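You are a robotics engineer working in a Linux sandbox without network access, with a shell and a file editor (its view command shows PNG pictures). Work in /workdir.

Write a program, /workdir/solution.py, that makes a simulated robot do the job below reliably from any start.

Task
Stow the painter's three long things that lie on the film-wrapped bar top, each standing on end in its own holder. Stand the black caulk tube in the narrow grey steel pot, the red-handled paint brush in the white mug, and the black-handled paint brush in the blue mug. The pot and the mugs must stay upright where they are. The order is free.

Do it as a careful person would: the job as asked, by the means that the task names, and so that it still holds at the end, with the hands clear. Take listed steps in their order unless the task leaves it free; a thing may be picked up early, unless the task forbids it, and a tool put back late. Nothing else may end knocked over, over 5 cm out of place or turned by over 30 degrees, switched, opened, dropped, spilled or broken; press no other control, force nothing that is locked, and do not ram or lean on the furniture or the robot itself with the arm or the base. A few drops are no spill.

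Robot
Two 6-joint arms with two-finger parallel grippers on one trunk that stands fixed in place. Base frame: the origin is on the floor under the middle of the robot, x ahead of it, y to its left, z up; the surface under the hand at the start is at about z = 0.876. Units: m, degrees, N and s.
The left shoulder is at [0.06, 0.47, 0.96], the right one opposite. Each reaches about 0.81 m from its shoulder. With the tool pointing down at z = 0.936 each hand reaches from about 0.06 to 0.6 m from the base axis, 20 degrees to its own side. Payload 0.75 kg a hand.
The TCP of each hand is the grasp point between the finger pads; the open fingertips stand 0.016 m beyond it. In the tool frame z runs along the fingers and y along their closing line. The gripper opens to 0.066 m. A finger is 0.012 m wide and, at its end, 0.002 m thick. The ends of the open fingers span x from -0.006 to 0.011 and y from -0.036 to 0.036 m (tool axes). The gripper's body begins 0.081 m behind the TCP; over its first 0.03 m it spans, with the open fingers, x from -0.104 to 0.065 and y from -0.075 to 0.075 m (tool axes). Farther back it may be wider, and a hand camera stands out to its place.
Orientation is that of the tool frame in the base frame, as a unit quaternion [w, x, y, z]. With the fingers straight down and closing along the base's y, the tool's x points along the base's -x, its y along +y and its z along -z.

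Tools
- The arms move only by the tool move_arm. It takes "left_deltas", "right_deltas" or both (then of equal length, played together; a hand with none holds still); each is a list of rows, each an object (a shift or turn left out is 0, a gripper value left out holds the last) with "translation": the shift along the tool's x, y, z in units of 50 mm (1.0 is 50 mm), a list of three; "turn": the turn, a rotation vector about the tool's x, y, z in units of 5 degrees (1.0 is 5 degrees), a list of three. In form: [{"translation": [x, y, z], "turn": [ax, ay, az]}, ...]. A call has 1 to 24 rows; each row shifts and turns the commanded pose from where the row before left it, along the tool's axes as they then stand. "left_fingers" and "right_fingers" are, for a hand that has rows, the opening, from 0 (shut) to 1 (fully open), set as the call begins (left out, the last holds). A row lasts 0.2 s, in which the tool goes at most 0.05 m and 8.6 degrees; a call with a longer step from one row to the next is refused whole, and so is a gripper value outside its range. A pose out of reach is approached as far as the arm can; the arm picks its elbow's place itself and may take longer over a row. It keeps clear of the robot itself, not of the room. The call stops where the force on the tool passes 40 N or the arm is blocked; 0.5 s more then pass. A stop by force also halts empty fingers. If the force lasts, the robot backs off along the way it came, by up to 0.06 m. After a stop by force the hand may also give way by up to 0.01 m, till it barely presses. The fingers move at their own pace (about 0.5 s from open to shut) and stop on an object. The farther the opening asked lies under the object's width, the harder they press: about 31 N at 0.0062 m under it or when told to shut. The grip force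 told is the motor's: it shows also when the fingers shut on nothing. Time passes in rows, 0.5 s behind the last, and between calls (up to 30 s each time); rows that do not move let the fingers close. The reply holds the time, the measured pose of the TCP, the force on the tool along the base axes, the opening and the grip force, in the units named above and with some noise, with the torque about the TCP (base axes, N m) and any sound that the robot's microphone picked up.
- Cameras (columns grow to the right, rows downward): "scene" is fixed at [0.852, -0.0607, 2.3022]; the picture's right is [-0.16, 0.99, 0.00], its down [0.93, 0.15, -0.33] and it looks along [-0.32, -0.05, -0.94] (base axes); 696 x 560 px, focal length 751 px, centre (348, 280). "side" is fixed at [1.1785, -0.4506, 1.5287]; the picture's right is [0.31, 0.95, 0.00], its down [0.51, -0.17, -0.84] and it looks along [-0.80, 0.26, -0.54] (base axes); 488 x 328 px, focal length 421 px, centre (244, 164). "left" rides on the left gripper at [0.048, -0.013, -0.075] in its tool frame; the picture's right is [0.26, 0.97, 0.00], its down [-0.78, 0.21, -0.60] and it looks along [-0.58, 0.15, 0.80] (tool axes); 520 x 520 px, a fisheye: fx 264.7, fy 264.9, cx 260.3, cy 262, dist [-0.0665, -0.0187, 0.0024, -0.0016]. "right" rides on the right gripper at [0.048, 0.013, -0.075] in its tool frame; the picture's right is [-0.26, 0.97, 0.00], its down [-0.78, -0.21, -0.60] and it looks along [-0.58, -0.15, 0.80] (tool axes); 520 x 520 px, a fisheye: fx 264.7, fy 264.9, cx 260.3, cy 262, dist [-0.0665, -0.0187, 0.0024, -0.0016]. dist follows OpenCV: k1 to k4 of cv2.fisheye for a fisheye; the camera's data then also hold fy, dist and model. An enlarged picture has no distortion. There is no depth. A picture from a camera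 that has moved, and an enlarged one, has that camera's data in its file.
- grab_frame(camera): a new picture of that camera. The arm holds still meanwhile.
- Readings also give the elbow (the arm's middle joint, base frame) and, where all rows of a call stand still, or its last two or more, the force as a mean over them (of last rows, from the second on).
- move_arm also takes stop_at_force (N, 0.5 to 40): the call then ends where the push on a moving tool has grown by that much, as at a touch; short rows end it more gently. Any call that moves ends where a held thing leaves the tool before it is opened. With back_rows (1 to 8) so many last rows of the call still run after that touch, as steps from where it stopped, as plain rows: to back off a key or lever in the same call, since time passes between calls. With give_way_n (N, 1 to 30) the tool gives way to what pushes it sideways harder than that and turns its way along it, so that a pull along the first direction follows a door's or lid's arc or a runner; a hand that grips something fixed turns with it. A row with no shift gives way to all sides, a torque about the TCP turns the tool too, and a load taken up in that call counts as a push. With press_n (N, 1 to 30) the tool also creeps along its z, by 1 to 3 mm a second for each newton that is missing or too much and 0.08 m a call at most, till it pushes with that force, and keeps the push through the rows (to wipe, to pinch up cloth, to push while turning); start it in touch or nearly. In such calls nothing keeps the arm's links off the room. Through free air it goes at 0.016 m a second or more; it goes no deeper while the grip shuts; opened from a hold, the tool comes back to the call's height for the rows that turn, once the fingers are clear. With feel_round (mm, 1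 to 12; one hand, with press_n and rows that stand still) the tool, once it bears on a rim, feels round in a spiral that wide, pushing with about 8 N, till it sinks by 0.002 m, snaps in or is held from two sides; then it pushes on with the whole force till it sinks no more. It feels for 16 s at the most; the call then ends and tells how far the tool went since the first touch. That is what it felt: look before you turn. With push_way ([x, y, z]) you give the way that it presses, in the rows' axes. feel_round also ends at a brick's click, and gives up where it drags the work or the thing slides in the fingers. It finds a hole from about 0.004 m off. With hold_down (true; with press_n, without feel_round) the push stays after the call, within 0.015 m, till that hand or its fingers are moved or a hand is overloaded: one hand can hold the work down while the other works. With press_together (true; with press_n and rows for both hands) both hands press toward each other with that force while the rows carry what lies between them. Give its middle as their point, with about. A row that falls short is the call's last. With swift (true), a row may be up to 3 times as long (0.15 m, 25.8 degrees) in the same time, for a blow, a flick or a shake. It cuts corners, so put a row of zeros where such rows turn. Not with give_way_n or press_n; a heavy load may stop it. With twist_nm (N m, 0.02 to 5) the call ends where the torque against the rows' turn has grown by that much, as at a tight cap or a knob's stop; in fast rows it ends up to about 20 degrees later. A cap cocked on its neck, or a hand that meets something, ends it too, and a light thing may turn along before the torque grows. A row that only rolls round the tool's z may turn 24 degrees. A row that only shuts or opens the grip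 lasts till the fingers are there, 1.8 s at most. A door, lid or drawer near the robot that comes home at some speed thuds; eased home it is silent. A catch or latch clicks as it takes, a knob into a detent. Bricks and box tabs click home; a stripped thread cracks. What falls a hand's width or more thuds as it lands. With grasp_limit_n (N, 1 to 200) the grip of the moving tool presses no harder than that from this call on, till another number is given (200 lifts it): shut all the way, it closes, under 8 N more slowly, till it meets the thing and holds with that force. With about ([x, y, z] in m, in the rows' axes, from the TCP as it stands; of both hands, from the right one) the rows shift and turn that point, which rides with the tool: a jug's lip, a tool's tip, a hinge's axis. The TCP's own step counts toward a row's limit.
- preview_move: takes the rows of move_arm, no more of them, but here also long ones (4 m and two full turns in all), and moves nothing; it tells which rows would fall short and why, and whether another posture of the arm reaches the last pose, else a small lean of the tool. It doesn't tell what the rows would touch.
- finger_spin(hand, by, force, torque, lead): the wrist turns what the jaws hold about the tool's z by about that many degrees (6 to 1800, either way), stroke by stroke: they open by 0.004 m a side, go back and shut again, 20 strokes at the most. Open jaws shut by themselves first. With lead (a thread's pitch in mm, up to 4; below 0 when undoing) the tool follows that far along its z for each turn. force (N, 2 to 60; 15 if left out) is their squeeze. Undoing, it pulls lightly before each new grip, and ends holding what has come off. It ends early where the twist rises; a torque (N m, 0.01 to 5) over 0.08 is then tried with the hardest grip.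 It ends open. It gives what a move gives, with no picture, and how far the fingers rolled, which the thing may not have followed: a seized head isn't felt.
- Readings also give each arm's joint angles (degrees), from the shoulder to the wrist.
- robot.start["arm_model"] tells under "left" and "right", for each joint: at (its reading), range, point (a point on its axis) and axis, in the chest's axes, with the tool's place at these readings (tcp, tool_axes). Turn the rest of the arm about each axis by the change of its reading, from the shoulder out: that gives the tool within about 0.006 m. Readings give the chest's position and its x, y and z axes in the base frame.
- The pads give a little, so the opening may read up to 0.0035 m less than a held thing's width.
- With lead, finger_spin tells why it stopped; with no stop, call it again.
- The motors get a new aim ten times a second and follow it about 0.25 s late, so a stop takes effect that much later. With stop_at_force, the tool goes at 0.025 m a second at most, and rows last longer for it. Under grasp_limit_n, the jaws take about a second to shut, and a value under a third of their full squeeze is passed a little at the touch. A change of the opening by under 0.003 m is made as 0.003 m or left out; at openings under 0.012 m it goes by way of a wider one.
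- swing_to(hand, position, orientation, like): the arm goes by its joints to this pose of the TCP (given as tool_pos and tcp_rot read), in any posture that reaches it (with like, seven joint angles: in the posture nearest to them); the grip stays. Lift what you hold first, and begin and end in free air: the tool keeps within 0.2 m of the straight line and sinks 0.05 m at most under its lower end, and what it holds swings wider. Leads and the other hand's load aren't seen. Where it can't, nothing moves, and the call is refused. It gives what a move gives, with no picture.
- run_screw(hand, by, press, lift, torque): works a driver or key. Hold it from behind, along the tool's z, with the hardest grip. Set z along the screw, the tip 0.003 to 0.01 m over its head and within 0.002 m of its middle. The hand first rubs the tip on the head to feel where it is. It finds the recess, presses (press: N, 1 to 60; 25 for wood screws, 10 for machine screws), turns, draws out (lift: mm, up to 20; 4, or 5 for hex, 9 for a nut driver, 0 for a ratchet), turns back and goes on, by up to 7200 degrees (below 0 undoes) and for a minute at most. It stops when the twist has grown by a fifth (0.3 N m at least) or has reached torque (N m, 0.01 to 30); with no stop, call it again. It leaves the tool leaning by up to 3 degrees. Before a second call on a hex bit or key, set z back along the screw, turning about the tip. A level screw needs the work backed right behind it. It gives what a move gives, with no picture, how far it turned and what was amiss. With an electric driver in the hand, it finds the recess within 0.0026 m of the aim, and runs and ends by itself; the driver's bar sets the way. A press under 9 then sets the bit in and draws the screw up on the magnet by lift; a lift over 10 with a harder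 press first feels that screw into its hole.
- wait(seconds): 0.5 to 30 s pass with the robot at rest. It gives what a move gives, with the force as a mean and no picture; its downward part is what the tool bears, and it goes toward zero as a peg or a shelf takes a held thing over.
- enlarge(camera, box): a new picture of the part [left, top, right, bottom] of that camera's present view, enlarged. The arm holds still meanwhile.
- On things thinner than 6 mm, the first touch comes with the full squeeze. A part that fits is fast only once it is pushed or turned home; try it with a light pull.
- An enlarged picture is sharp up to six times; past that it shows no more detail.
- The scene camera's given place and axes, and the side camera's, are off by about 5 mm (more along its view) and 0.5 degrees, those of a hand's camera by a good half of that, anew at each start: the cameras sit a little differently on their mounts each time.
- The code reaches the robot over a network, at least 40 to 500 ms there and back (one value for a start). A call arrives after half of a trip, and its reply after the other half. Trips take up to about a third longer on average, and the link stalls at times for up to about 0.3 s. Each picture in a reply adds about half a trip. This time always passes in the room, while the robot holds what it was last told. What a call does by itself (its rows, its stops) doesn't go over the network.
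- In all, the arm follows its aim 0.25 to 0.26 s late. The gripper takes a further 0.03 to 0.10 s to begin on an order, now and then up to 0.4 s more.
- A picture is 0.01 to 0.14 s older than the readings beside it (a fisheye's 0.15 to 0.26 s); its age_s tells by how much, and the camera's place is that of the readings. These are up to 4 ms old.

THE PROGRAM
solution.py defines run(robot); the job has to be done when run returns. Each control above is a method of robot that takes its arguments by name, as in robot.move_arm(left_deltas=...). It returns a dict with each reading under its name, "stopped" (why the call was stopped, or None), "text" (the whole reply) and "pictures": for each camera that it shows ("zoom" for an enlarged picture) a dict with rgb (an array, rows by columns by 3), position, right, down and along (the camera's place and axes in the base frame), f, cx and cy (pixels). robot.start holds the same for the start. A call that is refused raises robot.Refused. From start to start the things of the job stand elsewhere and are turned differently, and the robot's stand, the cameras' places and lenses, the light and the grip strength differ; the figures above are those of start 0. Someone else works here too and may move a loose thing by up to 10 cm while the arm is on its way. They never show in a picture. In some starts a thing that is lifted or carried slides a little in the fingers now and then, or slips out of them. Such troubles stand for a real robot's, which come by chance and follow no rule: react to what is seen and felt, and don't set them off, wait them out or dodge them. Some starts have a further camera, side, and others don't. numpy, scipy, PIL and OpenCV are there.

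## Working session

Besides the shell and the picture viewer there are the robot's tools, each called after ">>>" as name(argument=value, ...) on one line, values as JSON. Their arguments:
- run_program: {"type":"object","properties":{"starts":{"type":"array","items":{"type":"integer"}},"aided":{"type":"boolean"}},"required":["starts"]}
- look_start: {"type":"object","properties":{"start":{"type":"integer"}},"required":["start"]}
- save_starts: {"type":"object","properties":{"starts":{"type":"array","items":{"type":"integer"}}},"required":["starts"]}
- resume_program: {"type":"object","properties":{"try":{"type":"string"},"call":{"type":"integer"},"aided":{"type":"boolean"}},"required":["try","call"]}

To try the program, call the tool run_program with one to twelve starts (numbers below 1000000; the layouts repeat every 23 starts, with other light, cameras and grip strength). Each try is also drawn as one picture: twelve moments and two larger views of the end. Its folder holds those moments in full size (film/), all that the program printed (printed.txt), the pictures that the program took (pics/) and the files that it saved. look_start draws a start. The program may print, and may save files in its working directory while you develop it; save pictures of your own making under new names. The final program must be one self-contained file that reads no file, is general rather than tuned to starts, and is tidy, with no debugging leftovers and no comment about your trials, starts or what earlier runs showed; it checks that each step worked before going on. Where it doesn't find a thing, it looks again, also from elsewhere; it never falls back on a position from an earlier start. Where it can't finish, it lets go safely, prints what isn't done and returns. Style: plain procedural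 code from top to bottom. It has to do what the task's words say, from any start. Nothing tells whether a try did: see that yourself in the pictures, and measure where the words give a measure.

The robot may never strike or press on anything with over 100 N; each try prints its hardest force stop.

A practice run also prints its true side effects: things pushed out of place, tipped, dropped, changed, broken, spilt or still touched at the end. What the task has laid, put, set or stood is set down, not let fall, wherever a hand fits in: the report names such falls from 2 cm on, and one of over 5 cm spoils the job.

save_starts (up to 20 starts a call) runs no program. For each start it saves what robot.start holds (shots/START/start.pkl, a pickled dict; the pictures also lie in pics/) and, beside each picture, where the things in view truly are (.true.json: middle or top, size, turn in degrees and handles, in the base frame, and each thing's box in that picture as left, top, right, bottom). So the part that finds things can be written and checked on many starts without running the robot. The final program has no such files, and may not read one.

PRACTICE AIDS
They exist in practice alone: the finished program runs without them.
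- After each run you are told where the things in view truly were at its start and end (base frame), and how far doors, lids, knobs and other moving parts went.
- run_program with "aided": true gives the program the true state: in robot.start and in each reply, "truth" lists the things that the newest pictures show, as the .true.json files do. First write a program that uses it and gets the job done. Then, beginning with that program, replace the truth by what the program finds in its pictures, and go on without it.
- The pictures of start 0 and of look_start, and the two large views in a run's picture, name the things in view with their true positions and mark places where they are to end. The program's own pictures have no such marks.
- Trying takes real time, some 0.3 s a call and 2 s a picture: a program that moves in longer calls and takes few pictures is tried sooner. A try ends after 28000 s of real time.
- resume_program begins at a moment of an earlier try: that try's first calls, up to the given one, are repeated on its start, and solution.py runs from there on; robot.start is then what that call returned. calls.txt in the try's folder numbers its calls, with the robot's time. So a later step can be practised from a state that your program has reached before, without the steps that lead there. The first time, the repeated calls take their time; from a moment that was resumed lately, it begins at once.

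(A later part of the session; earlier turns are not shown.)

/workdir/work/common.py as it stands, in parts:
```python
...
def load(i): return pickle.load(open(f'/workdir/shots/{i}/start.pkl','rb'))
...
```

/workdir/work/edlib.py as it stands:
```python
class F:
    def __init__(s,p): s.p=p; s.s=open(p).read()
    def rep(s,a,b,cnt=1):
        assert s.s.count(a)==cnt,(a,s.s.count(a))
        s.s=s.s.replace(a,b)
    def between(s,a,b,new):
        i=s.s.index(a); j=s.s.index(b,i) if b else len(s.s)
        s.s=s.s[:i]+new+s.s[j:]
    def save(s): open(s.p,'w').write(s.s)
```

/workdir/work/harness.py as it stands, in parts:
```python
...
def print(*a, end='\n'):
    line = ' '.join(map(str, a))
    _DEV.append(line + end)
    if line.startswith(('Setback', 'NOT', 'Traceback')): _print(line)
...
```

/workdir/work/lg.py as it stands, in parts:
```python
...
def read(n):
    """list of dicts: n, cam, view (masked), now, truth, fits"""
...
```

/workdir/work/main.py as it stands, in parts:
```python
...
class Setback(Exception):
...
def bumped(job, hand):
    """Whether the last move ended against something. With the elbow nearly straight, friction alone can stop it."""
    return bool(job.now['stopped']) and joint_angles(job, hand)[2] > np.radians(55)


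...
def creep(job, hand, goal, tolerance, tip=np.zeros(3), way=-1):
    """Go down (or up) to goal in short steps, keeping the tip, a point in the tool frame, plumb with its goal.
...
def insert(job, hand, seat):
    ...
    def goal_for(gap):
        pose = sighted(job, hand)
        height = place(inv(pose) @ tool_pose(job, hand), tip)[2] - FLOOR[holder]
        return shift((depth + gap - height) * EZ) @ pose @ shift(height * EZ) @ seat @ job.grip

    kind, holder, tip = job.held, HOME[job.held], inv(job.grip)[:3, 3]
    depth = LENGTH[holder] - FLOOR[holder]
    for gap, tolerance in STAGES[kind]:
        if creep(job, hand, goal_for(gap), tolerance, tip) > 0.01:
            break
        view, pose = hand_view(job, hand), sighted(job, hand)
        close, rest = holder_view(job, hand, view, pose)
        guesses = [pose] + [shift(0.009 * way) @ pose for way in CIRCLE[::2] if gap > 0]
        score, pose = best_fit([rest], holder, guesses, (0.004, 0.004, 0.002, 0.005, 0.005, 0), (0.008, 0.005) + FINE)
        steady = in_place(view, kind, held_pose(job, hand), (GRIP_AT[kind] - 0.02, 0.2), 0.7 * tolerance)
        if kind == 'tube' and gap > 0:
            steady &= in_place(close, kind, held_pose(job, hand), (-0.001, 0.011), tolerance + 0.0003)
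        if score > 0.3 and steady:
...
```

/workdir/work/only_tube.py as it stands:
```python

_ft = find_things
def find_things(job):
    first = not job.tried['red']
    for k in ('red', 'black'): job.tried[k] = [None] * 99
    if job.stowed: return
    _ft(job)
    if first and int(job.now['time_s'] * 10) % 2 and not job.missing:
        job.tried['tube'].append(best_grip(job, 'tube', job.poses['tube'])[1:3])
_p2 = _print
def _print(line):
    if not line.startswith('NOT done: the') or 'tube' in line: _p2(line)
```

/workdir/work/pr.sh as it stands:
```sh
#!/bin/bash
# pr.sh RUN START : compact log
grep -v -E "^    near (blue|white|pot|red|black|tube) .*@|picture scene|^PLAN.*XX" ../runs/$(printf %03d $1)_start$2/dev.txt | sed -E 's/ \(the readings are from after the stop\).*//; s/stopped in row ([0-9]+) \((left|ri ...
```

```bash
cd /workdir/work; python3 - <<'EOF'
from edlib import F
f=F('main.py')
f.rep("        if creep(job, hand, goal_for(gap), tolerance, tip) > 0.01:\n","        if creep(job, hand, goal_for(gap), tolerance, tip) > 0.01 or bumped(job, hand):\n")
f.save()
EOF
cat main.py harness.py only_tube.py > ../solution.py; cat > u7.py <<'EOF'
import pickle,sys,glob,re,numpy as np
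for d in sorted(sum((glob.glob('/workdir/runs/%03d_*'%int(r)) for r in sys.argv[1:]),[])):
    L=[e for e in pickle.load(open(d+'/log.pkl','rb')) if e[0]=='call']; t=open(d+'/dev.txt').read()
    tilts=[];pots=[]
    for e in L:
        T={x['name']:x for x in e[4].get('truth') or []}
        if 'stick pot' in T: pots.append(T['stick pot']['top'][:2])
        if e[2]=='enlarge' and 'latex caulk tube' in T and 0.9<T['latex caulk tube']['foot_top_z'][0]<1.012 and T['latex caulk tube']['tilt']<20 and pots:
            c=T['latex caulk tube']; tilts.append('%d(%d,%d)'%(c['tilt'],*((np.array(c['centre'][:2])-pots[-1])*1000).round()))
    m=re.findall(r'SIGHT ([\d.]+) .*? moved (\[[^\]]*\])',t)
    s=re.findall(r'near pot ([\d.]+)',t.split('SIGHT')[0])
    print(d.split('/')[-1],'look',s[-3:],'first',m[:1],'tilt',' '.join(tilts[-5:]),'pot moved',(np.subtract(pots[-1],pots[0])*1000).round(),'stops',t.count('passed its limit'))
EOF
python3 u7.py 29
```

```text
029_start10 look ['0.81', '0.82'] first [('0.67', '[-0.9,0.3,0.3]')] tilt 1(-60,-26) 1(4,-2) 1(3,-3) 1(3,-1) 1(1,0) pot moved [0. 0.] stops 0
029_start107 look ['0.57', '0.76', '0.75'] first [('0.66', '[0.7,-4.4,-1.2]')] tilt 1(4,-1) 2(5,2) 1(4,-3) 0(2,-1) 1(-1,1) pot moved [0. 0.] stops 0
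029_start111 look ['0.61', '0.70'] first [('0.63', '[-1.1,1.7,-1.3]')] tilt 0(3,-3) 0(3,0) 0(3,0) 0(1,3) pot moved [1. 0.] stops 0
029_start113 look ['0.78', '0.78'] first [('0.63', '[-1.3,3.3,-2.6]')] tilt 0(3,-3) 1(3,0) 1(4,1) 1(1,2) pot moved [0. 0.] stops 0
029_start154 look ['0.71', '0.75'] first [('0.63', '[-2.,2.3,-1.1]')] tilt 0(4,-4) 1(1,-1) 1(2,-2) 1(0,1) pot moved [0. 0.] stops 0
029_start156 look ['0.78', '0.75'] first [('0.59', '[1.,0.7,1.3]')] tilt 1(3,-2) 1(4,-2) 1(3,0) 1(1,1) pot moved [0. 0.] stops 0
029_start163 look ['0.85', '0.82'] first [('0.69', '[-0.2,1.6,0.1]')] tilt 1(3,-3) 1(2,0) 1(3,0) 1(0,2) pot moved [-1.  0.] stops 0
029_start177 look ['0.70', '0.76'] first [('0.60', '[-1.3,3.,-0.6]')] tilt 1(5,-4) 0(2,0) 1(3,0) 1(1,1) pot moved [0. 0.] stops 0
029_start179 look ['0.10'] first [] tilt  pot moved [250.  85.] stops 0
029_start209 look ['0.82', '0.80'] first [('0.66', '[1.9,2.,-0.1]')] tilt 2(4,-4) 1(4,-2) 2(4,-2) 1(1,-1) pot moved [0. 0.] stops 0
029_start6 look ['0.82', '0.83'] first [('0.69', '[-2.9,-1.3,0.6]')] tilt 0(3,0) 0(1,0) 0(1,-1) 1(0,1) pot moved [0. 0.] stops 0
029_start7 look ['0.54', '0.78'] first [('0.60', '[3.2,3.7,1.]')] tilt 1(1,-6) 2(5,-1) 2(6,-1) 3(4,0) pot moved [-1.  1.] stops 0
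```

>>> run_program(starts=[217,10,102,107,111,110,7,6,113,116,117,104], aided=true)

```text
start 217: the program ran to its end; ended at 120 s after 91 calls; force stops 0; side effects: none; picture: runs/037_start217/film.png
truly, at the start (base frame, m): latex caulk tube middle [0.49, -0.141, 0.903], turned 90.0 degrees; stick pot top [0.648, -0.337, 0.88], turned -10.0 degrees; sash brush middle [0.441, 0.25, 0.895], turned -180.0 degrees; mug top [0.49, 0.408, 0.883], turned 0.0 degrees; paint brush middle [0.41, 0.1, 0.895], turned -77.0 degrees; mug top [0.6, 0.16, 0.892], turned 0.0 degrees; mug middle [0.508, 0.408, 0.923], turned 0.0 degrees; mug middle [0.617, 0.16, 0.933], turned 0.0 degrees
truly, at the end (base frame, m): latex caulk tube middle [0.647, -0.339, 1.02], turned -36.0 degrees; stick pot top [0.647, -0.338, 0.88], turned -10.0 degrees; sash brush middle [0.441, 0.25, 0.895], turned -180.0 degrees; mug top [0.49, 0.408, 0.883], turned 0.0 degrees; paint brush middle [0.41, 0.1, 0.895], turned -77.0 degrees; mug top [0.6, 0.16, 0.892], turned 0.0 degrees; stirrer pot middle [0.647, -0.338, 0.926], turned -10.0 degrees; mug middle [0.617, 0.16, 0.933], turned 0.0 degrees
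Setback: the caulk tube did not go into the steel pot.

start 10: the program ran to its end; ended at 157 s after 127 calls; force stops 0; side effects: none; picture: runs/037_start10/film.png
truly, at the start (base frame, m): latex caulk tube middle [0.49, -0.141, 0.903], turned 90.0 degrees; stick pot top [0.648, -0.337, 0.88], turned -10.0 degrees; sash brush middle [0.442, 0.25, 0.895], turned 180.0 degrees; mug top [0.49, 0.407, 0.883], turned 0.0 degrees; paint brush middle [0.41, 0.099, 0.895], turned -77.0 degrees; mug top [0.6, 0.16, 0.892], turned 0.0 degrees; mug middle [0.508, 0.407, 0.923], turned 0.0 degrees; mug middle [0.617, 0.16, 0.933], turned 0.0 degrees
truly, at the end (base frame, m): latex caulk tube middle [0.649, -0.34, 1.02], turned -41.0 degrees; stick pot top [0.648, -0.339, 0.88], turned -10.0 degrees; sash brush middle [0.442, 0.25, 0.895], turned 180.0 degrees; mug top [0.49, 0.407, 0.883], turned 0.0 degrees; paint brush middle [0.41, 0.099, 0.895], turned -77.0 degrees; mug top [0.6, 0.16, 0.892], turned 0.0 degrees; stirrer pot middle [0.648, -0.339, 0.926], turned -10.0 degrees; mug middle [0.617, 0.16, 0.933], turned 0.0 degrees
Setback: the caulk tube moved in the fingers.
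Setback: the caulk tube did not go into the steel pot.

start 102: the program ran to its end; ended at 131 s after 91 calls; force stops 0; side effects: none; picture: runs/037_start102/film.png
truly, at the start (base frame, m): latex caulk tube middle [0.49, -0.141, 0.903], turned 90.0 degrees; stick pot top [0.648, -0.337, 0.88], turned -10.0 degrees; sash brush middle [0.442, 0.25, 0.895], turned 180.0 degrees; mug top [0.49, 0.407, 0.883], turned 0.0 degrees; paint brush middle [0.41, 0.099, 0.895], turned -77.0 degrees; mug top [0.6, 0.16, 0.892], turned 0.0 degrees; mug middle [0.617, 0.16, 0.933], turned 0.0 degrees; mug middle [0.508, 0.407, 0.923], turned 0.0 degrees
truly, at the end (base frame, m): latex caulk tube middle [0.65, -0.34, 1.02], turned -40.0 degrees; stick pot top [0.648, -0.337, 0.88], turned -10.0 degrees; sash brush middle [0.442, 0.25, 0.895], turned 180.0 degrees; mug top [0.49, 0.407, 0.883], turned 0.0 degrees; paint brush middle [0.41, 0.099, 0.895], turned -77.0 degrees; mug top [0.6, 0.16, 0.892], turned 0.0 degrees; stirrer pot middle [0.648, -0.337, 0.926], turned -10.0 degrees; mug middle [0.617, 0.16, 0.933], turned 0.0 degrees; switch plate middle [0.94, -0.177, 0.777], turned 180.0 degrees
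Setback: the caulk tube did not go into the steel pot.

start 107: the program ran to its end; ended at 107 s after 79 calls; force stops 0; side effects: none; picture: runs/037_start107/film.png
truly, at the start (base frame, m): latex caulk tube middle [0.49, -0.241, 0.903], turned 90.0 degrees; stick pot top [0.603, -0.453, 0.88], turned 46.0 degrees; sash brush middle [0.441, 0.15, 0.895], turned -180.0 degrees; mug top [0.49, 0.308, 0.883], turned 0.0 degrees; paint brush middle [0.439, 0.07, 0.895], turned -180.0 degrees; mug top [0.6, 0.06, 0.892], turned 0.0 degrees; mug middle [0.508, 0.308, 0.923], turned 0.0 degrees; mug middle [0.617, 0.06, 0.933], turned 0.0 degrees
truly, at the end (base frame, m): latex caulk tube middle [0.601, -0.454, 1.02], turned -66.0 degrees; stick pot top [0.603, -0.453, 0.88], turned 46.0 degrees; sash brush middle [0.441, 0.15, 0.895], turned -180.0 degrees; mug top [0.49, 0.308, 0.883], turned 0.0 degrees; paint brush middle [0.439, 0.07, 0.895], turned -180.0 degrees; mug top [0.6, 0.06, 0.892], turned 0.0 degrees; stirrer pot middle [0.603, -0.453, 0.926], turned 46.0 degrees; mug middle [0.508, 0.308, 0.923], turned 0.0 degrees; mug middle [0.617, 0.06, 0.933], turned 0.0 degrees

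start 111: the program ran to its end; ended at 131 s after 80 calls; force stops 0; side effects: none; picture: runs/037_start111/film.png
truly, at the start (base frame, m): latex caulk tube middle [0.49, -0.141, 0.903], turned 90.0 degrees; stick pot top [0.583, -0.356, 0.88], turned -96.0 degrees; sash brush middle [0.334, 0.37, 0.887], turned -41.0 degrees; mug top [0.49, 0.407, 0.883], turned 0.0 degrees; paint brush middle [0.455, 0.129, 0.895], turned -81.0 degrees; mug top [0.6, 0.16, 0.892], turned 0.0 degrees; mug middle [0.508, 0.407, 0.923], turned 0.0 degrees; stirrer pot middle [0.583, -0.356, 0.926], turned -96.0 degrees; mug middle [0.617, 0.16, 0.933], turned 0.0 degrees
truly, at the end (base frame, m): latex caulk tube middle [0.583, -0.355, 1.02], turned -51.0 degrees; stick pot top [0.583, -0.356, 0.88], turned -96.0 degrees; sash brush middle [0.334, 0.37, 0.887], turned -41.0 degrees; mug top [0.49, 0.407, 0.883], turned 0.0 degrees; paint brush middle [0.455, 0.129, 0.895], turned -81.0 degrees; mug top [0.6, 0.16, 0.892], turned 0.0 degrees; stirrer pot middle [0.583, -0.356, 0.926], turned -96.0 degrees
Setback: the caulk tube moved in the fingers.

start 110: the program ran to its end; ended at 154 s after 86 calls; force stops 0; side effects: none; picture: runs/037_start110/film.png
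truly, at the start (base frame, m): latex caulk tube middle [0.49, -0.141, 0.903], turned 90.0 degrees; stick pot top [0.643, -0.295, 0.88], turned 134.0 degrees; sash brush middle [0.441, 0.25, 0.895], turned -180.0 degrees; mug top [0.49, 0.408, 0.883], turned 0.0 degrees; paint brush middle [0.439, 0.17, 0.895], turned -180.0 degrees; mug top [0.6, 0.16, 0.892], turned 0.0 degrees; mug middle [0.617, 0.16, 0.933], turned 0.0 degrees; mug middle [0.508, 0.408, 0.923], turned 0.0 degrees
truly, at the end (base frame, m): latex caulk tube middle [0.643, -0.294, 1.02], turned 132.0 degrees; stick pot top [0.643, -0.295, 0.88], turned 134.0 degrees; sash brush middle [0.441, 0.25, 0.895], turned -180.0 degrees; mug top [0.49, 0.408, 0.883], turned 0.0 degrees; paint brush middle [0.439, 0.17, 0.895], turned -180.0 degrees; mug top [0.6, 0.16, 0.892], turned 0.0 degrees; stirrer pot middle [0.643, -0.295, 0.926], turned 134.0 degrees; mug middle [0.617, 0.16, 0.933], turned 0.0 degrees
Setback: the caulk tube is not where it was.

start 7: the program ran to its end; ended at 137 s after 95 calls; force stops 0; side effects: none; picture: runs/037_start7/film.png
truly, at the start (base frame, m): latex caulk tube middle [0.49, -0.141, 0.903], turned 90.0 degrees; stick pot top [0.658, -0.306, 0.88], turned -14.0 degrees; sash brush middle [0.473, 0.194, 0.894], turned -91.0 degrees; paint brush middle [0.411, 0.078, 0.895], turned -87.0 degrees; mug top [0.6, 0.16, 0.892], turned 0.0 degrees; mug middle [0.617, 0.16, 0.933], turned 0.0 degrees; mug middle [0.508, 0.407, 0.923], turned 0.0 degrees
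truly, at the end (base frame, m): latex caulk tube middle [0.658, -0.305, 1.02], turned -39.0 degrees; stick pot top [0.659, -0.306, 0.88], turned -14.0 degrees; sash brush middle [0.473, 0.194, 0.894], turned -91.0 degrees; paint brush middle [0.411, 0.078, 0.895], turned -87.0 degrees; mug top [0.6, 0.16, 0.892], turned 0.0 degrees; stirrer pot middle [0.659, -0.306, 0.926], turned -14.0 degrees; mug middle [0.617, 0.16, 0.933], turned 0.0 degrees; switch plate middle [0.94, -0.177, 0.777], turned 180.0 degrees; mug middle [0.508, 0.407, 0.923], turned 0.0 degrees
Setback: the caulk tube is not where it was.

start 6: the program ran to its end; ended at 117 s after 82 calls; force stops 0; side effects: none; picture: runs/037_start6/film.png
truly, at the start (base frame, m): latex caulk tube middle [0.49, -0.141, 0.903], turned 90.0 degrees; stick pot top [0.638, -0.283, 0.88], turned -113.0 degrees; sash brush middle [0.442, 0.25, 0.895], turned 180.0 degrees; paint brush middle [0.439, 0.17, 0.895], turned -180.0 degrees; mug top [0.6, 0.16, 0.892], turned 0.0 degrees; mug middle [0.508, 0.407, 0.923], turned 0.0 degrees; mug middle [0.617, 0.16, 0.933], turned 0.0 degrees; stirrer pot middle [0.638, -0.283, 0.926], turned -113.0 degrees
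truly, at the end (base frame, m): latex caulk tube middle [0.64, -0.283, 1.02], turned -33.0 degrees; stick pot top [0.638, -0.283, 0.88], turned -113.0 degrees; sash brush middle [0.442, 0.25, 0.895], turned 180.0 degrees; paint brush middle [0.439, 0.17, 0.895], turned -180.0 degrees; mug top [0.6, 0.16, 0.892], turned 0.0 degrees; stirrer pot middle [0.638, -0.283, 0.926], turned -113.0 degrees; mug middle [0.617, 0.16, 0.933], turned 0.0 degrees

start 113: the program ran to its end; ended at 132 s after 100 calls; force stops 0; side effects: none; picture: runs/037_start113/film.png
truly, at the start (base frame, m): latex caulk tube middle [0.49, -0.141, 0.903], turned 90.0 degrees; stick pot top [0.59, -0.317, 0.88], turned 22.0 degrees; sash brush middle [0.442, 0.25, 0.895], turned 180.0 degrees; paint brush middle [0.439, 0.17, 0.895], turned -180.0 degrees; mug top [0.6, 0.16, 0.892], turned 0.0 degrees; mug middle [0.508, 0.407, 0.923], turned 0.0 degrees; mug middle [0.617, 0.16, 0.933], turned 0.0 degrees; stirrer pot middle [0.59, -0.317, 0.926], turned 22.0 degrees
truly, at the end (base frame, m): latex caulk tube middle [0.591, -0.316, 1.02], turned -47.0 degrees; stick pot top [0.59, -0.317, 0.88], turned 22.0 degrees; sash brush middle [0.442, 0.25, 0.895], turned 180.0 degrees; paint brush middle [0.439, 0.17, 0.895], turned -180.0 degrees; mug top [0.6, 0.16, 0.892], turned 0.0 degrees; stirrer pot middle [0.59, -0.317, 0.926], turned 22.0 degrees; mug middle [0.617, 0.16, 0.933], turned 0.0 degrees; mug middle [0.508, 0.407, 0.923], turned 0.0 degrees
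Setback: the caulk tube did not go into the steel pot.

start 116: the program ran to its end; ended at 131 s after 80 calls; force stops 0; side effects: none; picture: runs/037_start116/film.png
truly, at the start (base frame, m): latex caulk tube middle [0.49, -0.241, 0.903], turned 90.0 degrees; stick pot top [0.63, -0.401, 0.88], turned -83.0 degrees; sash brush middle [0.441, 0.15, 0.895], turned -180.0 degrees; mug top [0.49, 0.308, 0.883], turned 0.0 degrees; paint brush middle [0.439, 0.07, 0.895], turned -180.0 degrees; mug top [0.6, 0.06, 0.892], turned 0.0 degrees; mug middle [0.508, 0.308, 0.923], turned 0.0 degrees; mug middle [0.617, 0.06, 0.933], turned 0.0 degrees
truly, at the end (base frame, m): latex caulk tube middle [0.63, -0.402, 1.02], turned -52.0 degrees; stick pot top [0.63, -0.401, 0.88], turned -83.0 degrees; sash brush middle [0.441, 0.15, 0.895], turned -180.0 degrees; mug top [0.49, 0.308, 0.883], turned 0.0 degrees; paint brush middle [0.439, 0.07, 0.895], turned -180.0 degrees; mug top [0.6, 0.06, 0.892], turned 0.0 degrees; stirrer pot middle [0.63, -0.401, 0.926], turned -83.0 degrees; mug middle [0.617, 0.06, 0.933], turned 0.0 degrees; mug middle [0.508, 0.308, 0.923], turned 0.0 degrees; switch plate middle [0.94, -0.277, 0.777], turned -180.0 degrees

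start 117: the program ran to its end; ended at 116 s after 87 calls; force stops 0; side effects: none; picture: runs/037_start117/film.png
truly, at the start (base frame, m): latex caulk tube middle [0.49, -0.241, 0.903], turned 90.0 degrees; stick pot top [0.666, -0.391, 0.88], turned 124.0 degrees; sash brush middle [0.442, 0.15, 0.895], turned 180.0 degrees; mug top [0.49, 0.307, 0.883], turned 0.0 degrees; paint brush middle [0.439, 0.07, 0.895], turned -180.0 degrees; mug top [0.6, 0.06, 0.892], turned 0.0 degrees; mug middle [0.508, 0.307, 0.923], turned 0.0 degrees; mug middle [0.617, 0.06, 0.933], turned 0.0 degrees
truly, at the end (base frame, m): latex caulk tube middle [0.668, -0.391, 1.02], turned -38.0 degrees; stick pot top [0.666, -0.391, 0.88], turned 124.0 degrees; sash brush middle [0.442, 0.15, 0.895], turned 180.0 degrees; mug top [0.49, 0.307, 0.883], turned 0.0 degrees; paint brush middle [0.439, 0.07, 0.895], turned -180.0 degrees; mug top [0.6, 0.06, 0.892], turned 0.0 degrees; stirrer pot middle [0.666, -0.391, 0.926], turned 124.0 degrees; mug middle [0.617, 0.06, 0.933], turned 0.0 degrees; mug middle [0.508, 0.307, 0.923], turned 0.0 degrees; switch plate middle [0.94, -0.277, 0.777], turned 180.0 degrees
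Setback: the caulk tube moved in the fingers.

start 104: the program ran to its end; ended at 103 s after 79 calls; force stops 0; side effects: none; picture: runs/037_start104/film.png
truly, at the start (base frame, m): latex caulk tube middle [0.49, -0.241, 0.903], turned 90.0 degrees; stick pot top [0.543, -0.335, 0.88], turned 0.0 degrees; sash brush middle [0.442, 0.15, 0.895], turned 180.0 degrees; mug top [0.49, 0.307, 0.883], turned 0.0 degrees; paint brush middle [0.439, 0.07, 0.895], turned -180.0 degrees; mug top [0.6, 0.06, 0.892], turned 0.0 degrees; mug middle [0.508, 0.307, 0.923], turned 0.0 degrees; mug middle [0.617, 0.06, 0.933], turned 0.0 degrees
truly, at the end (base frame, m): latex caulk tube middle [0.546, -0.334, 1.02], turned -46.0 degrees; stick pot top [0.544, -0.335, 0.88], turned 1.0 degrees; sash brush middle [0.442, 0.15, 0.895], turned 180.0 degrees; mug top [0.49, 0.307, 0.883], turned 0.0 degrees; paint brush middle [0.439, 0.07, 0.895], turned -180.0 degrees; mug top [0.6, 0.06, 0.892], turned 0.0 degrees; stirrer pot middle [0.544, -0.335, 0.926], turned 1.0 degrees; mug middle [0.617, 0.06, 0.933], turned 0.0 degrees; mug middle [0.508, 0.307, 0.923], turned 0.0 degrees
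```

```bash
cd /workdir/work; python3 u7.py 37; for s in 217 102 113 10; do echo == $s; ./pr.sh 37 $s | sed -n '/w 0.04/,$p' | grep -v "picture" | sed 's/ring [0-9. ]*//g; s/foot [01]\.[0-9]* //g' | cut -c1-190 | head -32; done
```

```text
037_start10 look ['0.63', '0.72'] first [('0.63', '[0.4,0.6,-0.1]')] tilt 1(2,-2) 2(5,-3) 1(2,-2) 0(2,-2) 0(0,0) pot moved [ 0. -2.] stops 0
037_start102 look ['0.61', '0.60'] first [('0.58', '[3.7,0.6,0.8]')] tilt 1(-96,-12) 2(1,-5) 1(4,-4) 1(2,-3) 1(2,-1) pot moved [0. 0.] stops 0
037_start104 look ['0.76', '0.70'] first [('0.61', '[-1.2,3.7,0.3]')] tilt 1(5,-4) 1(3,-1) 1(4,1) 1(3,0) pot moved [1. 0.] stops 0
037_start107 look ['0.57', '0.63', '0.67'] first [('0.69', '[-5.8,-0.7,-0.7]')] tilt 1(-81,7) 1(10,-2) 0(1,-4) 0(1,-2) 1(-1,0) pot moved [0. 0.] stops 0
037_start110 look ['0.72', '0.70'] first [('0.51', '[2.7,-1.9,0.8]')] tilt 3(6,-3) 3(8,-4) 3(8,-4) 3(5,-2) pot moved [0. 0.] stops 0
037_start111 look ['0.58', '0.54'] first [('0.54', '[-3.7,5.2,-1.4]')] tilt 1(3,-4) 1(0,3) 1(0,2) 1(-2,3) pot moved [0. 0.] stops 0
037_start113 look ['0.63', '0.62'] first [('0.52', '[-2.9,4.7,-2.5]')] tilt 1(-2,0) 1(3,-5) 0(0,0) 0(2,0) 1(0,1) pot moved [0. 0.] stops 0
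037_start116 look ['0.77', '0.75'] first [('0.70', '[-0.9,1.,-0.5]')] tilt 1(0,-4) 0(0,-2) 1(2,1) 1(-1,1) pot moved [0. 0.] stops 0
037_start117 look ['0.72', '0.71'] first [('0.69', '[3.1,0.6,0.4]')] tilt 1(0,-4) 1(3,-3) 1(3,-1) 1(2,1) pot moved [0. 0.] stops 0
037_start217 look ['0.68', '0.68'] first [('0.65', '[-1.4,-2.7,0.3]')] tilt 1(7,4) 1(3,-1) 0(2,-2) 1(1,-1) 0(-1,0) pot moved [-1. -1.] stops 0
037_start6 look ['0.69', '0.70'] first [('0.68', '[-4.4,-0.9,1.2]')] tilt 1(7,-2) 1(3,-2) 1(2,-2) 0(0,0) pot moved [0. 0.] stops 0
037_start7 look ['0.83', '0.74'] first [('0.57', '[9.1,0.2,1.2]')] tilt 2(-1,-6) 3(7,-5) 3(6,-4) 4(5,-3) pot moved [1. 0.] stops 0
== 217
  #19 t37 right rows 4 {'right_fingers': 0} pos [488.8,-129.5,905.5] F [0.,0.,8.] w 0.0461  
                held tube True 0.32/0.32 tcp in thing [-3.5,-3.,123.1] tilt 9.
                held tube True 0.55/0.67 tcp in thing [-0.3,-2.1,121.] tilt 13
    near pot 0.68 [650.,-338.,986.] ax[0.009,0.023,1.]
    near pot 0.68 [648.,-338.,988.] ax[0.009,0.038,0.999]
    CREEP short -5.4 Fz -8 z 1132.7
    in_place (0.09799999999999999, 0.2) False n 20 median 3.75 mm
    SIGHT 0.65 holder [647.,-340.,987.] ax[0.005,0.038,0.999] moved [-1.4,-2.7,0.3] foot in holder [3.1,2.8,125.5] ax [0.018,0.016,1.]
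    in_place (-0.001, 0.011) True n 14 median 1.27 mm
    CREEP short 1.1 Fz -12 z 1146.1
Setback: the caulk tube did not go into the steel pot.
                held tube True 0.53/0.62 tcp in thing [-0.4,-1.7,125.8] tilt 1
    near pot 0.72 [649.,-340.,988.] ax[0.016,0.041,0.999]
    near pot 0.74 [648.,-340.,987.] ax[0.005,0.035,0.999]
    CREEP short -3.0 Fz 1 z 1140.2
    in_place (0.09799999999999999, 0.2) True n 21 median 0.30 mm
    SIGHT 0.67 holder [647.,-342.,986.] ax[0.004,0.04,0.999] moved [-0.9,-2.4,0.] foot in holder [2.6,1.4,128.3] ax [-0.003,-0.004,1.]
    in_place (-0.001, 0.011) True n 14 median 0.49 mm
    CREEP short 0.1 Fz -1 z 1124.0
    in_place (0.09799999999999999, 0.2) True n 19 median 0.15 mm
    SIGHT 0.61 holder [648.,-341.,988.] ax[0.003,0.047,0.999] moved [0.3,0.6,1.5] foot in holder [-0.1,-1.5,110.5] ax [0.003,-0.003,1.]
    in_place (-0.001, 0.011) True n 14 median 0.35 mm
    CREEP short 2.0 Fz 1 z 1100.4
    in_place (0.09799999999999999, 0.2) True n 20 median 0.32 mm
    SIGHT 0.59 holder [646.,-339.,989.] ax[0.001,0.052,0.999] moved [-1.2,0.7,1.6] foot in holder [0.4,-0.2,85.3] ax [0.007,-0.009,1.]
    CREEP short -2.2 Fz 2 z 1062.9
    in_place (0.09799999999999999, 0.2) True n 21 median 0.35 mm
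    SIGHT 0.50 holder [647.,-336.,991.] ax[-0.,0.055,0.998] moved [0.1,0.4,1.6] foot in holder [0.5,1.3,46.2] ax [-0.005,-0.005,1.]
    CREEP short 34.2 Fz 13 z 1019.9
    EASE z 1019.4 Fz 4
  #88 t116 right rows 4 {'right_fingers': 1} pos [647.5,-331.8,1014.5] F [4.,3.,3.] w 0.0660  
    near pot 0.47 [645.,-335.,1001.] ax[-0.003,0.027,1.]
== 102
  #17 t40 right rows 4 {'right_fingers': 0} pos [491.8,-122.9,897.8] F [6.,5.,10.] w 0.0431  
                held tube True 0.43/0.46 tcp in thing [-1.8,0.,120.7] tilt 4.2
                held tube True 0.58/0.68 tcp in thing [-0.1,0.3,119.8] tilt 4.
    near pot 0.61 [656.,-346.,981.] ax[-0.001,0.02,1.]
    near pot 0.60 [655.,-345.,981.] ax[0.008,0.032,0.999]
    CREEP short -16.8 Fz -5 z 1113.9
    in_place (0.09799999999999999, 0.2) False n 19 median 3.19 mm
    SIGHT 0.58 holder [659.,-344.,980.] ax[0.007,0.035,0.999] moved [3.7,0.6,0.8] foot in holder [-1.9,-1.,113.7] ax [-0.005,-0.002,1.]
    in_place (-0.001, 0.011) False n 15 median 2.35 mm
    CREEP short -1.7 Fz -13 z 1141.1
Setback: the caulk tube did not go into the steel pot.
                held tube True 0.54/0.66 tcp in thing [-3.3,0.2,124.] tilt 6.9
    near pot 0.60 [656.,-346.,981.] ax[0.017,0.024,1.]
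    near pot 0.60 [655.,-345.,982.] ax[0.006,0.034,0.999]
    CREEP short -25.4 Fz -6 z 1110.1
    in_place (0.09799999999999999, 0.2) True n 20 median 0.13 mm
    SIGHT 0.50 holder [658.,-344.,981.] ax[0.005,0.037,0.999] moved [3.2,0.5,0.6] foot in holder [-3.5,-0.8,105.5] ax [0.005,-0.005,1.]
    in_place (-0.001, 0.011) True n 14 median 1.09 mm
    CREEP short 5.1 Fz 1 z 1121.7
    in_place (0.09799999999999999, 0.2) True n 19 median 0.16 mm
    SIGHT 0.60 holder [658.,-345.,980.] ax[0.003,0.041,0.999] moved [-0.5,-0.3,-0.2] foot in holder [1.5,0.6,117.3] ax [-0.004,-0.011,1.]
    in_place (-0.001, 0.011) True n 16 median 0.84 mm
    CREEP short -0.9 Fz 2 z 1088.5
    in_place (0.09799999999999999, 0.2) True n 19 median 0.12 mm
    SIGHT 0.44 holder [657.,-342.,982.] ax[0.003,0.044,0.999] moved [-1.1,1.7,1.3] foot in holder [0.4,-0.8,82.7] ax [0.,-0.009,1.]
    CREEP short 0.9 Fz 0 z 1056.6
    in_place (0.09799999999999999, 0.2) True n 19 median 0.24 mm
    SIGHT 0.38 holder [658.,-340.,983.] ax[0.002,0.046,0.999] moved [1.5,0.2,0.9] foot in holder [-0.9,1.,49.9] ax [0.002,-0.004,1.]
    CREEP short 36.8 Fz 14 z 1012.5
    EASE z 1012.2 Fz 3
  #88 t126 right rows 4 {'right_fingers': 1} pos [661.4,-339.3,1007.4] F [3.,2.,2.] w 0.0657  
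    near pot 0.44 [657.,-336.,992.] ax[-0.015,0.042,0.999]
== 113
  #18 t39 right rows 4 {'right_fingers': 0} pos [491.4,-120.5,911.3] F [-11.,-8.,1.] w 0.0462  
                held tube True 0.34/0.49 tcp in thing [1.9,1.6,116.6] tilt 8.7
                held tube True 0.46/0.67 tcp in thing [3.3,2.5,117.2] tilt 8.9
    near pot 0.63 [599.,-321.,968.] ax[0.004,-0.068,0.998]
    near pot 0.62 [599.,-321.,969.] ax[-0.032,-0.06,0.998]
    CREEP short 0.1 Fz -1 z 1115.5
    in_place (0.09799999999999999, 0.2) True n 16 median 1.15 mm
    SIGHT 0.52 holder [595.,-317.,968.] ax[-0.035,-0.067,0.997] moved [-2.9,4.7,-2.5] foot in holder [3.9,-4.9,131.2] ax [0.016,0.013,1.]
    in_place (-0.001, 0.011) True n 15 median 0.55 mm
    CREEP short 0.8 Fz -3 z 1097.0
    in_place (0.09799999999999999, 0.2) False n 15 median 1.17 mm
    SIGHT 0.60 holder [595.,-318.,967.] ax[-0.034,-0.067,0.997] moved [-0.2,-0.5,-0.3] foot in holder [-0.2,1.3,112.9] ax [-0.002,-0.004,1.]
    in_place (-0.001, 0.011) True n 14 median 0.77 mm
    CREEP short -0.4 Fz -13 z 1124.7
Setback: the caulk tube did not go into the steel pot.
                held tube True 0.44/0.65 tcp in thing [3.6,1.3,115.8] tilt 8.6
    near pot 0.61 [599.,-321.,968.] ax[-0.002,-0.076,0.997]
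    near pot 0.62 [599.,-320.,968.] ax[-0.024,-0.067,0.997]
    CREEP short -0.4 Fz 1 z 1113.0
    in_place (0.09799999999999999, 0.2) True n 20 median 0.33 mm
    SIGHT 0.57 holder [595.,-317.,968.] ax[-0.017,-0.072,0.997] moved [-3.2,4.5,-2.2] foot in holder [2.3,-6.2,130.2] ax [-0.003,0.007,1.]
    in_place (-0.001, 0.011) True n 15 median 0.45 mm
    CREEP short 1.4 Fz 2 z 1096.5
    in_place (0.09799999999999999, 0.2) True n 18 median 0.09 mm
    SIGHT 0.62 holder [594.,-318.,967.] ax[-0.014,-0.073,0.997] moved [-0.3,0.2,-0.3] foot in holder [-0.5,0.4,114.] ax [-0.003,-0.005,1.]
    in_place (-0.001, 0.011) True n 16 median 0.40 mm
    CREEP short 1.4 Fz 2 z 1068.9
    in_place (0.09799999999999999, 0.2) True n 16 median 0.14 mm
    SIGHT 0.56 holder [592.,-321.,969.] ax[-0.014,-0.072,0.997] moved [-1.8,-1.,1.8] foot in holder [2.1,0.5,84.5] ax [-0.001,-0.004,1.]
    CREEP short -2.8 Fz 1 z 1031.6
    in_place (0.09799999999999999, 0.2) True n 18 median 0.07 mm
    SIGHT 0.49 holder [590.,-325.,972.] ax[-0.013,-0.072,0.997] moved [-1.5,-1.1,3.2] foot in holder [0.2,1.9,43.7] ax [0.002,-0.005,1.]
== 10
  #20 t38 right rows 4 {'right_fingers': 0} pos [493.2,-125.4,901.1] F [6.,3.,10.] w 0.0460  
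                held tube True 0.17/0.23 tcp in thing [-18.5,4.1,129.2] tilt -
                held tube True 0.41/0.57 tcp in thing [1.9,1.1,120.8] tilt 13.
Setback: the caulk tube moved in the fingers.
                held tube True 0.48/0.56 tcp in thing [0.4,1.6,120.6] tilt 14.
    near pot 0.63 [656.,-344.,983.] ax[0.036,0.043,0.998]
    near pot 0.72 [654.,-343.,984.] ax[0.007,0.035,0.999]
    CREEP short -15.2 Fz -2 z 1119.0
    in_place (0.09799999999999999, 0.2) True n 21 median 0.24 mm
    SIGHT 0.63 holder [655.,-342.,982.] ax[0.006,0.042,0.999] moved [0.4,0.6,-0.1] foot in holder [0.6,-1.8,116.3] ax [-0.005,-0.006,1.]
    in_place (-0.001, 0.011) True n 13 median 0.57 mm
    CREEP short 6.3 Fz -2 z 1120.9
    in_place (0.09799999999999999, 0.2) True n 22 median 0.31 mm
    SIGHT 0.64 holder [655.,-342.,983.] ax[0.004,0.043,0.999] moved [0.2,0.1,0.8] foot in holder [-0.8,0.7,117.5] ax [-0.003,-0.005,1.]
    in_place (-0.001, 0.011) True n 13 median 1.10 mm
    CREEP short 17.0 Fz 12 z 1105.4
    CREEP short 16.5 Fz -12 z 1126.9
Setback: the caulk tube did not go into the steel pot.
                held tube True 0.48/0.57 tcp in thing [0.1,1.3,120.1] tilt 15.
    near pot 0.63 [656.,-345.,981.] ax[0.016,0.022,1.]
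    near pot 0.66 [654.,-345.,983.] ax[0.007,0.032,0.999]
    CREEP short -12.7 Fz 0 z 1120.0
    in_place (0.09799999999999999, 0.2) True n 19 median 0.26 mm
    SIGHT 0.59 holder [654.,-343.,982.] ax[0.004,0.037,0.999] moved [-0.1,0.8,0.9] foot in holder [-0.1,-0.2,117.7] ax [0.016,-0.004,1.]
    in_place (-0.001, 0.011) True n 14 median 0.36 mm
    CREEP short -0.8 Fz -3 z 1113.5
    in_place (0.09799999999999999, 0.2) True n 19 median 0.40 mm
    SIGHT 0.58 holder [654.,-342.,983.] ax[0.002,0.044,0.999] moved [0.2,0.5,1.2] foot in holder [-0.8,0.,110.] ax [0.001,-0.009,1.]
    in_place (-0.001, 0.011) True n 14 median 0.52 mm
    CREEP short 6.0 Fz 2 z 1094.5
    in_place (0.09799999999999999, 0.2) True n 20 median 0.25 mm
    SIGHT 0.56 holder [653.,-341.,986.] ax[-0.001,0.051,0.999] moved [-1.2,0.4,2.2] foot in holder [1.9,-1.,88.7] ax [-0.003,-0.005,1.]
```

```bash
cd /workdir/work; python3 u2.py v 37:102 | cut -c1-150 | head -24; python3 u2.py v 37:10 | cut -c1-150 | sed -n 1,45p; for r in 029 037; do for d in ../runs/${r}_*; do python3 - $d <<'EOF'
import sys,re
t=open(sys.argv[1]+'/dev.txt').read()
print(sys.argv[1][8:],re.findall(r'near pot[^\n]*\n    CREEP short (\S+)',t),end='; ')
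EOF
done; echo; done
```

```text
37:102 [2, 1, 2, 5, 1, 2, 6, 7, 4, 12] max aside [np.float64(2.1), 0, np.float64(1.9), np.float64(4.6), 0, np.float64(0.6), np.float64(1.5), np.float6
  #23 cmd [  58.4 -327.5   60.8] got [  55.2 -325.1   81.1] miss [ 3.2 -2.4] rot 3.8 F [-21. -15. -10.] z 1042 [ 36.6  32.2  57.1 -83.4 105.9 -86. ]
  #24 cmd [  3.7  -2.3 -20.5] got [  4.4  -4.4 -18.1] miss [-0.7  2. ] rot 0.3 F [-10.  -7.  -4.] z 1024 [ 36.3  35.3  56.8 -85.1 106.2 -86.7]

  #29 cmd [ 8.6 -4.5 -2.4] got [ 7.5 -5.3 -4.1] miss [1.2 0.8] rot 0.4 F [-22. -13.  -9.] z 1021 [ 35.3  36.4  55.7 -85.2 105.4 -87.3]

  #32 cmd [99.3  9.3 -0. ] got [101.9  12.4 -27.1] miss [-2.6 -3. ] rot 2.6 F [25. 16. -4.] z 994 [ 30.3  36.3  61.2 -88.3  70.3 -87.8]
  #33 cmd [-2.6 -3.  -0. ] got [-0.7 -3.2  0.1] miss [-1.9  0.2] rot 0.4 F [24. 15. -5.] z 994 [ 30.1  34.4  65.2 -90.4  70.2 -82.5]

  #36 cmd [-1.8  0.4 12. ] got [-3.1 -1.9  8.1] miss [1.2 2.3] rot 0.5 F [  4.   3. -12.] z 1002 [ 30.1  33.7  64.8 -89.8  70.2 -84.5]
  #37 cmd [ 1.2  2.3 12. ] got [ 1.   1.8 12. ] miss [0.2 0.4] rot 0.3 F [  3.   2. -13.] z 1014 [ 30.1  33.3  62.8 -88.7  70.  -86.7]
  #38 cmd [0.2 0.4 7.4] got [1.1 0.4 7.1] miss [-0.8  0. ] rot 0.2 F [  4.   2. -13.] z 1021 [ 30.1  33.2  61.8 -88.6  70.  -87.5]
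  #40 cmd [-1.091e+02 -5.000e-01  1.000e-01] got [-113.7    0.3   27.7] miss [ 4.6 -0.8] rot 2.9 F [-12. -10.  -7.] z 1049 [ 37.3  32.5  56.9 -85.7 10
  #41 cmd [  4.8  -1.3 -27.3] got [  6.2  -2.2 -24.7] miss [-1.4  1. ] rot 0.6 F [-7. -4. -2.] z 1024 [ 36.5  35.4  56.8 -85.1 106.4 -86.2]

  #46 cmd [ 7.6 -5.6 -2.6] got [ 6.2 -5.3 -5.4] miss [ 1.3 -0.2] rot 0.5 F [-21. -14.  -7.] z 1015 [ 35.5  36.5  55.9 -85.1 105.5 -86.9]

  #49 cmd [99.7 10.1 -0. ] got [102.6  11.9 -29. ] miss [-3.  -1.8] rot 2.6 F [19. 12. -7.] z 986 [ 29.8  36.4  59.9 -84.9  69.5 -90.1]
  #50 cmd [-3.  -1.8 -0. ] got [-3.2 -2.3  0.3] miss [0.3 0.5] rot 0.2 F [23. 13. -6.] z 986 [ 29.7  34.1  64.3 -86.6  69.3 -85.1]

  #53 cmd [3.5 0.8 0. ] got [ 1.  -0.1  3.5] miss [2.4 0.9] rot 0.3 F [ -2.  -1. -10.] z 990 [ 29.7  34.   63.9 -86.8  69.3 -85.2]
  #54 cmd [2.4 0.9 0. ] got [2.7 0.8 8.2] miss [-0.3  0.1] rot 0.9 F [-10.  -6. -10.] z 998 [ 29.7  34.1  62.6 -86.8  69.3 -85.8]
  #55 cmd [-0.3  0.1 -4.8] got [-0.5 -1.5  5.1] miss [0.3 1.5] rot 0.8 F [-16. -10.  -8.] z 1003 [ 29.7  34.1  61.6 -86.5  69.8 -87.3]
  #56 cmd [ 0.3  1.5 -4.8] got [ 0.4  2.2 -0.4] miss [-0.1 -0.7] rot 0.7 F [-5. -2. -4.] z 1003 [ 29.7  34.1  61.4 -86.   69.4 -87.3]
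37:10 [2, 1, 1, 3, 6, 24, 1, 2, 3, 10, 5, 12] max aside [np.float64(1.8), 0, 0, np.float64(2.4), np.float64(1.6), np.float64(7.4), 0, np.float64(0.7),
  #26 cmd [  46.2 -305.8  -10.6] got [  41.  -303.5    9. ] miss [ 5.1 -2.3] rot 3.5 F [-21. -15.  -8.] z 1040 [ 35.   38.2  54.  -95.5 113.3 -90.4]
  #27 cmd [  6.   -2.  -19.7] got [  7.7  -2.5 -19.7] miss [-1.7  0.5] rot 0.4 F [-21. -15.  -7.] z 1020 [ 34.5  42.1  52.3 -97.5 113.3 -91.8]

  #31 cmd [ -5.2  45.4 -12.6] got [ -6.8  44.4 -11.6] miss [1.6 1.1] rot 0.7 F [-19. -13. -10.] z 1027 [ 35.8  28.7  61.3 -76.2 100.9 -86.9]

  #36 cmd [11.8  1.3 -1. ] got [11.4  3.1 -1.2] miss [ 0.4 -1.8] rot 0.3 F [-20. -15. -11.] z 1026 [ 35.   32.2  55.3 -76.2 101.5 -89.5]

  #39 cmd [97.  12.7  0. ] got [100.5  12.7 -19.7] miss [-3.4 -0.1] rot 1.6 F [21. 13. -1.] z 1006 [ 29.2  32.2  59.  -74.9  66.5 -97.9]
  #40 cmd [-3.4 -0.1  0. ] got [-3.9 -2.4 -7.5] miss [0.5 2.4] rot 1.1 F [25. 15. -2.] z 999 [ 29.1  30.8  62.9 -76.3  65.8 -94.6]
  #41 cmd [ 0.5  2.4 -0. ] got [ 1.5  1.6 -0.1] miss [-1.1  0.8] rot 0.4 F [25. 15. -2.] z 998 [ 29.3  30.3  64.3 -77.6  65.3 -92.3]

  #44 cmd [-0.7  1.8 -0. ] got [-1.2  1.5  0.5] miss [0.5 0.3] rot 0.3 F [  4.   2. -10.] z 999 [ 29.5  30.2  64.4 -77.6  65.2 -92.7]
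  #45 cmd [ 0.5  0.3 -4.8] got [0.3 1.5 0.6] miss [ 0.2 -1.2] rot 0.5 F [ 7.  2. -7.] z 1000 [ 29.6  30.2  64.3 -77.6  65.2 -92.3]
  #46 cmd [ 0.2 -1.2 -4.8] got [-0.5 -1.2  1. ] miss [ 0.7 -0. ] rot 0.8 F [ 1. -1. -7.] z 1001 [ 29.6  30.2  64.3 -77.8  65.8 -92. ]
  #47 cmd [ 0.7 -0.  -4.8] got [0.1 0.4 0.1] miss [ 0.6 -0.4] rot 0.5 F [ 2.  2. -3.] z 1001 [ 29.7  30.2  64.3 -77.8  65.6 -92.2]
  #48 cmd [ 0.6 -0.4 -4.8] got [1.  1.2 0.1] miss [-0.3 -1.6] rot 0.7 F [ 2.  2. -1.] z 1001 [ 29.7  30.2  64.3 -77.8  65.2 -92.3]
  #49 cmd [-0.3 -1.6 -4.8] got [-1.  -0.8 -0.4] miss [ 0.7 -0.8] rot 0.4 F [-3. -2. -2.] z 1000 [ 29.6  30.2  64.4 -77.8  65.4 -92.3]

  #52 cmd [ 0.8 -0.7 -4.8] got [ 0.5 -1.6 -1.1] miss [0.2 0.8] rot 0.4 F [-4. -1. -1.] z 999 [ 29.5  30.2  64.5 -77.8  65.4 -92. ]
  #53 cmd [ 0.2  0.8 -4.8] got [ 0.7  0.2 -4.4] miss [-0.4  0.7] rot 0.2 F [-3. -1. -0.] z 995 [ 29.5  30.7  64.5 -78.   65.4 -91.9]
  #54 cmd [-0.4  0.7 -4.8] got [-0.3 -0.6 -4. ] miss [-0.2  1.3] rot 0.3 F [0. 0. 1.] z 991 [ 29.5  30.8  65.1 -78.4  65.4 -91.2]
  #55 cmd [-0.2  1.3 -4.8] got [ 0.3  0.1 -6. ] miss [-0.5  1.2] rot 0.3 F [3. 1. 2.] z 985 [ 29.5  31.   65.9 -78.9  65.1 -90.3]
  #56 cmd [-0.5  1.2 -4.8] got [ 1.2 -0.8 -0.2] miss [-1.7  2. ] rot 1.2 F [10.  6.  7.] z 985 [ 29.7  31.   66.7 -80.4  65.1 -89.1]
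  #57 cmd [-1.7  2.  -0. ] got [-1.1  0.4 -0.2] miss [-0.6  1.5] rot 1.0 F [-0.  1.  1.] z 984 [ 29.7  31.   66.5 -79.9  65.1 -89.7]
  #58 cmd [-0.6  1.5 -4.8] got [-0.6  0.7 -0. ] miss [-0.   0.8] rot 0.7 F [5. 5. 6.] z 984 [ 29.7  30.9  66.5 -79.6  65.  -89.9]
  #59 cmd [-0.   0.8 -4.8] got [-0.6 -0.3  0.2] miss [0.5 1.1] rot 0.6 F [ 9.  6. 10.] z 985 [ 29.6  30.5  67.1 -79.5  64.6 -89.6]
  #60 cmd [ 0.5  1.1 -4.8] got [-0.1  0.5  0.2] miss [0.7 0.6] rot 0.2 F [-10.  -6.   6.] z 985 [ 29.6  30.5  66.9 -79.2  64.8 -89.4]
  #61 cmd [ 0.7  0.6 -4.8] got [ 0.2  0.3 -0. ] miss [0.4 0.4] rot 0.4 F [-9. -5.  8.] z 985 [ 29.6  30.5  66.9 -79.2  64.9 -89.3]
  #62 cmd [ 0.4  0.4 -4.8] got [ 0.5 -0.2  0. ] miss [-0.1  0.6] rot 0.4 F [-16. -10.   9.] z 985 [ 29.5  30.6  66.7 -79.2  64.9 -89.3]
  #63 cmd [-0.1  0.6 -4.8] got [ 0.5 -0.7  0.1] miss [-0.5  1.3] rot 0.4 F [-10.  -5.  12.] z 985 [ 29.5  30.7  66.7 -79.5  64.9 -89.3]
  #64 cmd [-0.5  1.3 12. ] got [-0.8  1.2 -0.3] miss [0.3 0.1] rot 0.8 F [-16.  -9.   4.] z 985 [ 29.5  31.3  65.  -77.7  65.4 -91.2]
  #65 cmd [ 0.3  0.1 12. ] got [-0.1  1.5  0.3] miss [ 0.4 -1.4] rot 1.5 F [-19. -12.  -3.] z 985 [ 29.4  31.6  63.9 -76.6  65.6 -92.2]
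  #66 cmd [ 0.4 -1.4 12. ] got [ 0.   5.2 -0.4] miss [ 0.4 -6.6] rot 1.5 F [5. 2. 2.] z 984 [ 29.8  31.6  64.  -76.7  65.6 -91.5]
  #67 cmd [ 0.4 -6.6  0. ] got [ 3.6 -2.5  0.1] miss [-3.2 -4.1] rot 0.8 F [20. 13.  6.] z 985 [ 29.9  31.4  65.7 -79.7  64.8 -89.2]
  #68 cmd [-3.2 -4.1  0. ] got [-0.9 -0.7 -0.2] miss [-2.3 -3.4] rot 0.9 F [20. 14.  5.] z 984 [ 29.9  31.   66.3 -79.7  64.7 -88.9]
  #69 cmd [-2.3 -3.4 12. ] got [-8.4 -7.6 -5.2] miss [6.1 4.2] rot 2.7 F [ -7.  -4. -10.] z 979 [ 29.3  30.9  66.1 -77.   65.1 -93. ]
  #70 cmd [6.1 4.2 0. ] got [6.3 1.8 6.4] miss [-0.2  2.4] rot 0.4 F [ 6.  2. -4.] z 985 [ 29.4  30.9  66.  -78.9  65.2 -89.9]
  #71 cmd [-0.2  2.4 12. ] got [-0.3  0.7  6.6] miss [0.1 1.7] rot 0.8 F [ -6.  -5. -10.] z 992 [ 29.6  30.9  64.7 -78.2  65.4 -92.4]
  #72 cmd [ 0.1  1.7 12. ] got [1.  2.5 8.4] miss [-0.9 -0.8] rot 0.4 F [ -4.  -3. -11.] z 1000 [ 29.7  30.9  63.2 -77.8  65.8 -93.3]
  #73 cmd [-0.9 -0.8 12. ] got [-0.7  1.4  6. ] miss [-0.2 -2.2] rot 0.5 F [  1.   1. -12.] z 1006 [ 29.7  30.9  61.7 -76.7  66.  -95.2]
  #75 cmd [-109.1  -11.3   19.9] got [-113.5  -11.7   43.8] miss [4.4 0.4] rot 3.0 F [-20. -15. -12.] z 1050 [ 36.1  30.2  53.5 -76.1 105.6 -89.2]
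  #76 cmd [  5.   -0.1 -23.5] got [  5.6  -0.8 -23.9] miss [-0.6  0.7] rot 0.4 F [-21. -15. -12.] z 1026 [ 35.6  34.   51.9 -76.2 106.2 -89.7]

  #81 cmd [9.9 0.5 0.4] got [ 8.4  0.9 -0.6] miss [ 1.5 -0.3] rot 0.3 F [-23. -14. -12.] z 1026 [ 35.1  36.1  48.3 -76.4 106.1 -91.4]
029_start10 ['-1.4']; 029_start107 ['-5.8', '-6.8']; 029_start111 ['4.1']; 029_start113 ['2.8']; 029_start154 ['-2.7']; 029_start156 ['2.2']; 029_start163 ['-2.4']; 029_start177 ['1.7']; 029_start179 []; 029_start209 ['1.0']; 029_start6 ['-2.9']; 029_start7 ['3.4']; 
037_start10 ['-15.2', '-12.7']; 037_start102 ['-16.8', '-25.4']; 037_start104 ['3.1']; 037_start107 ['-3.9']; 037_start110 ['-7.9']; 037_start111 ['1.5']; 037_start113 ['0.1', '-0.4']; 037_start116 ['-1.2']; 037_start117 ['0.3']; 037_start217 ['-5.4', '-3.0']; 037_start6 ['-6.9']; 037_start7 ['7.7']; 
```

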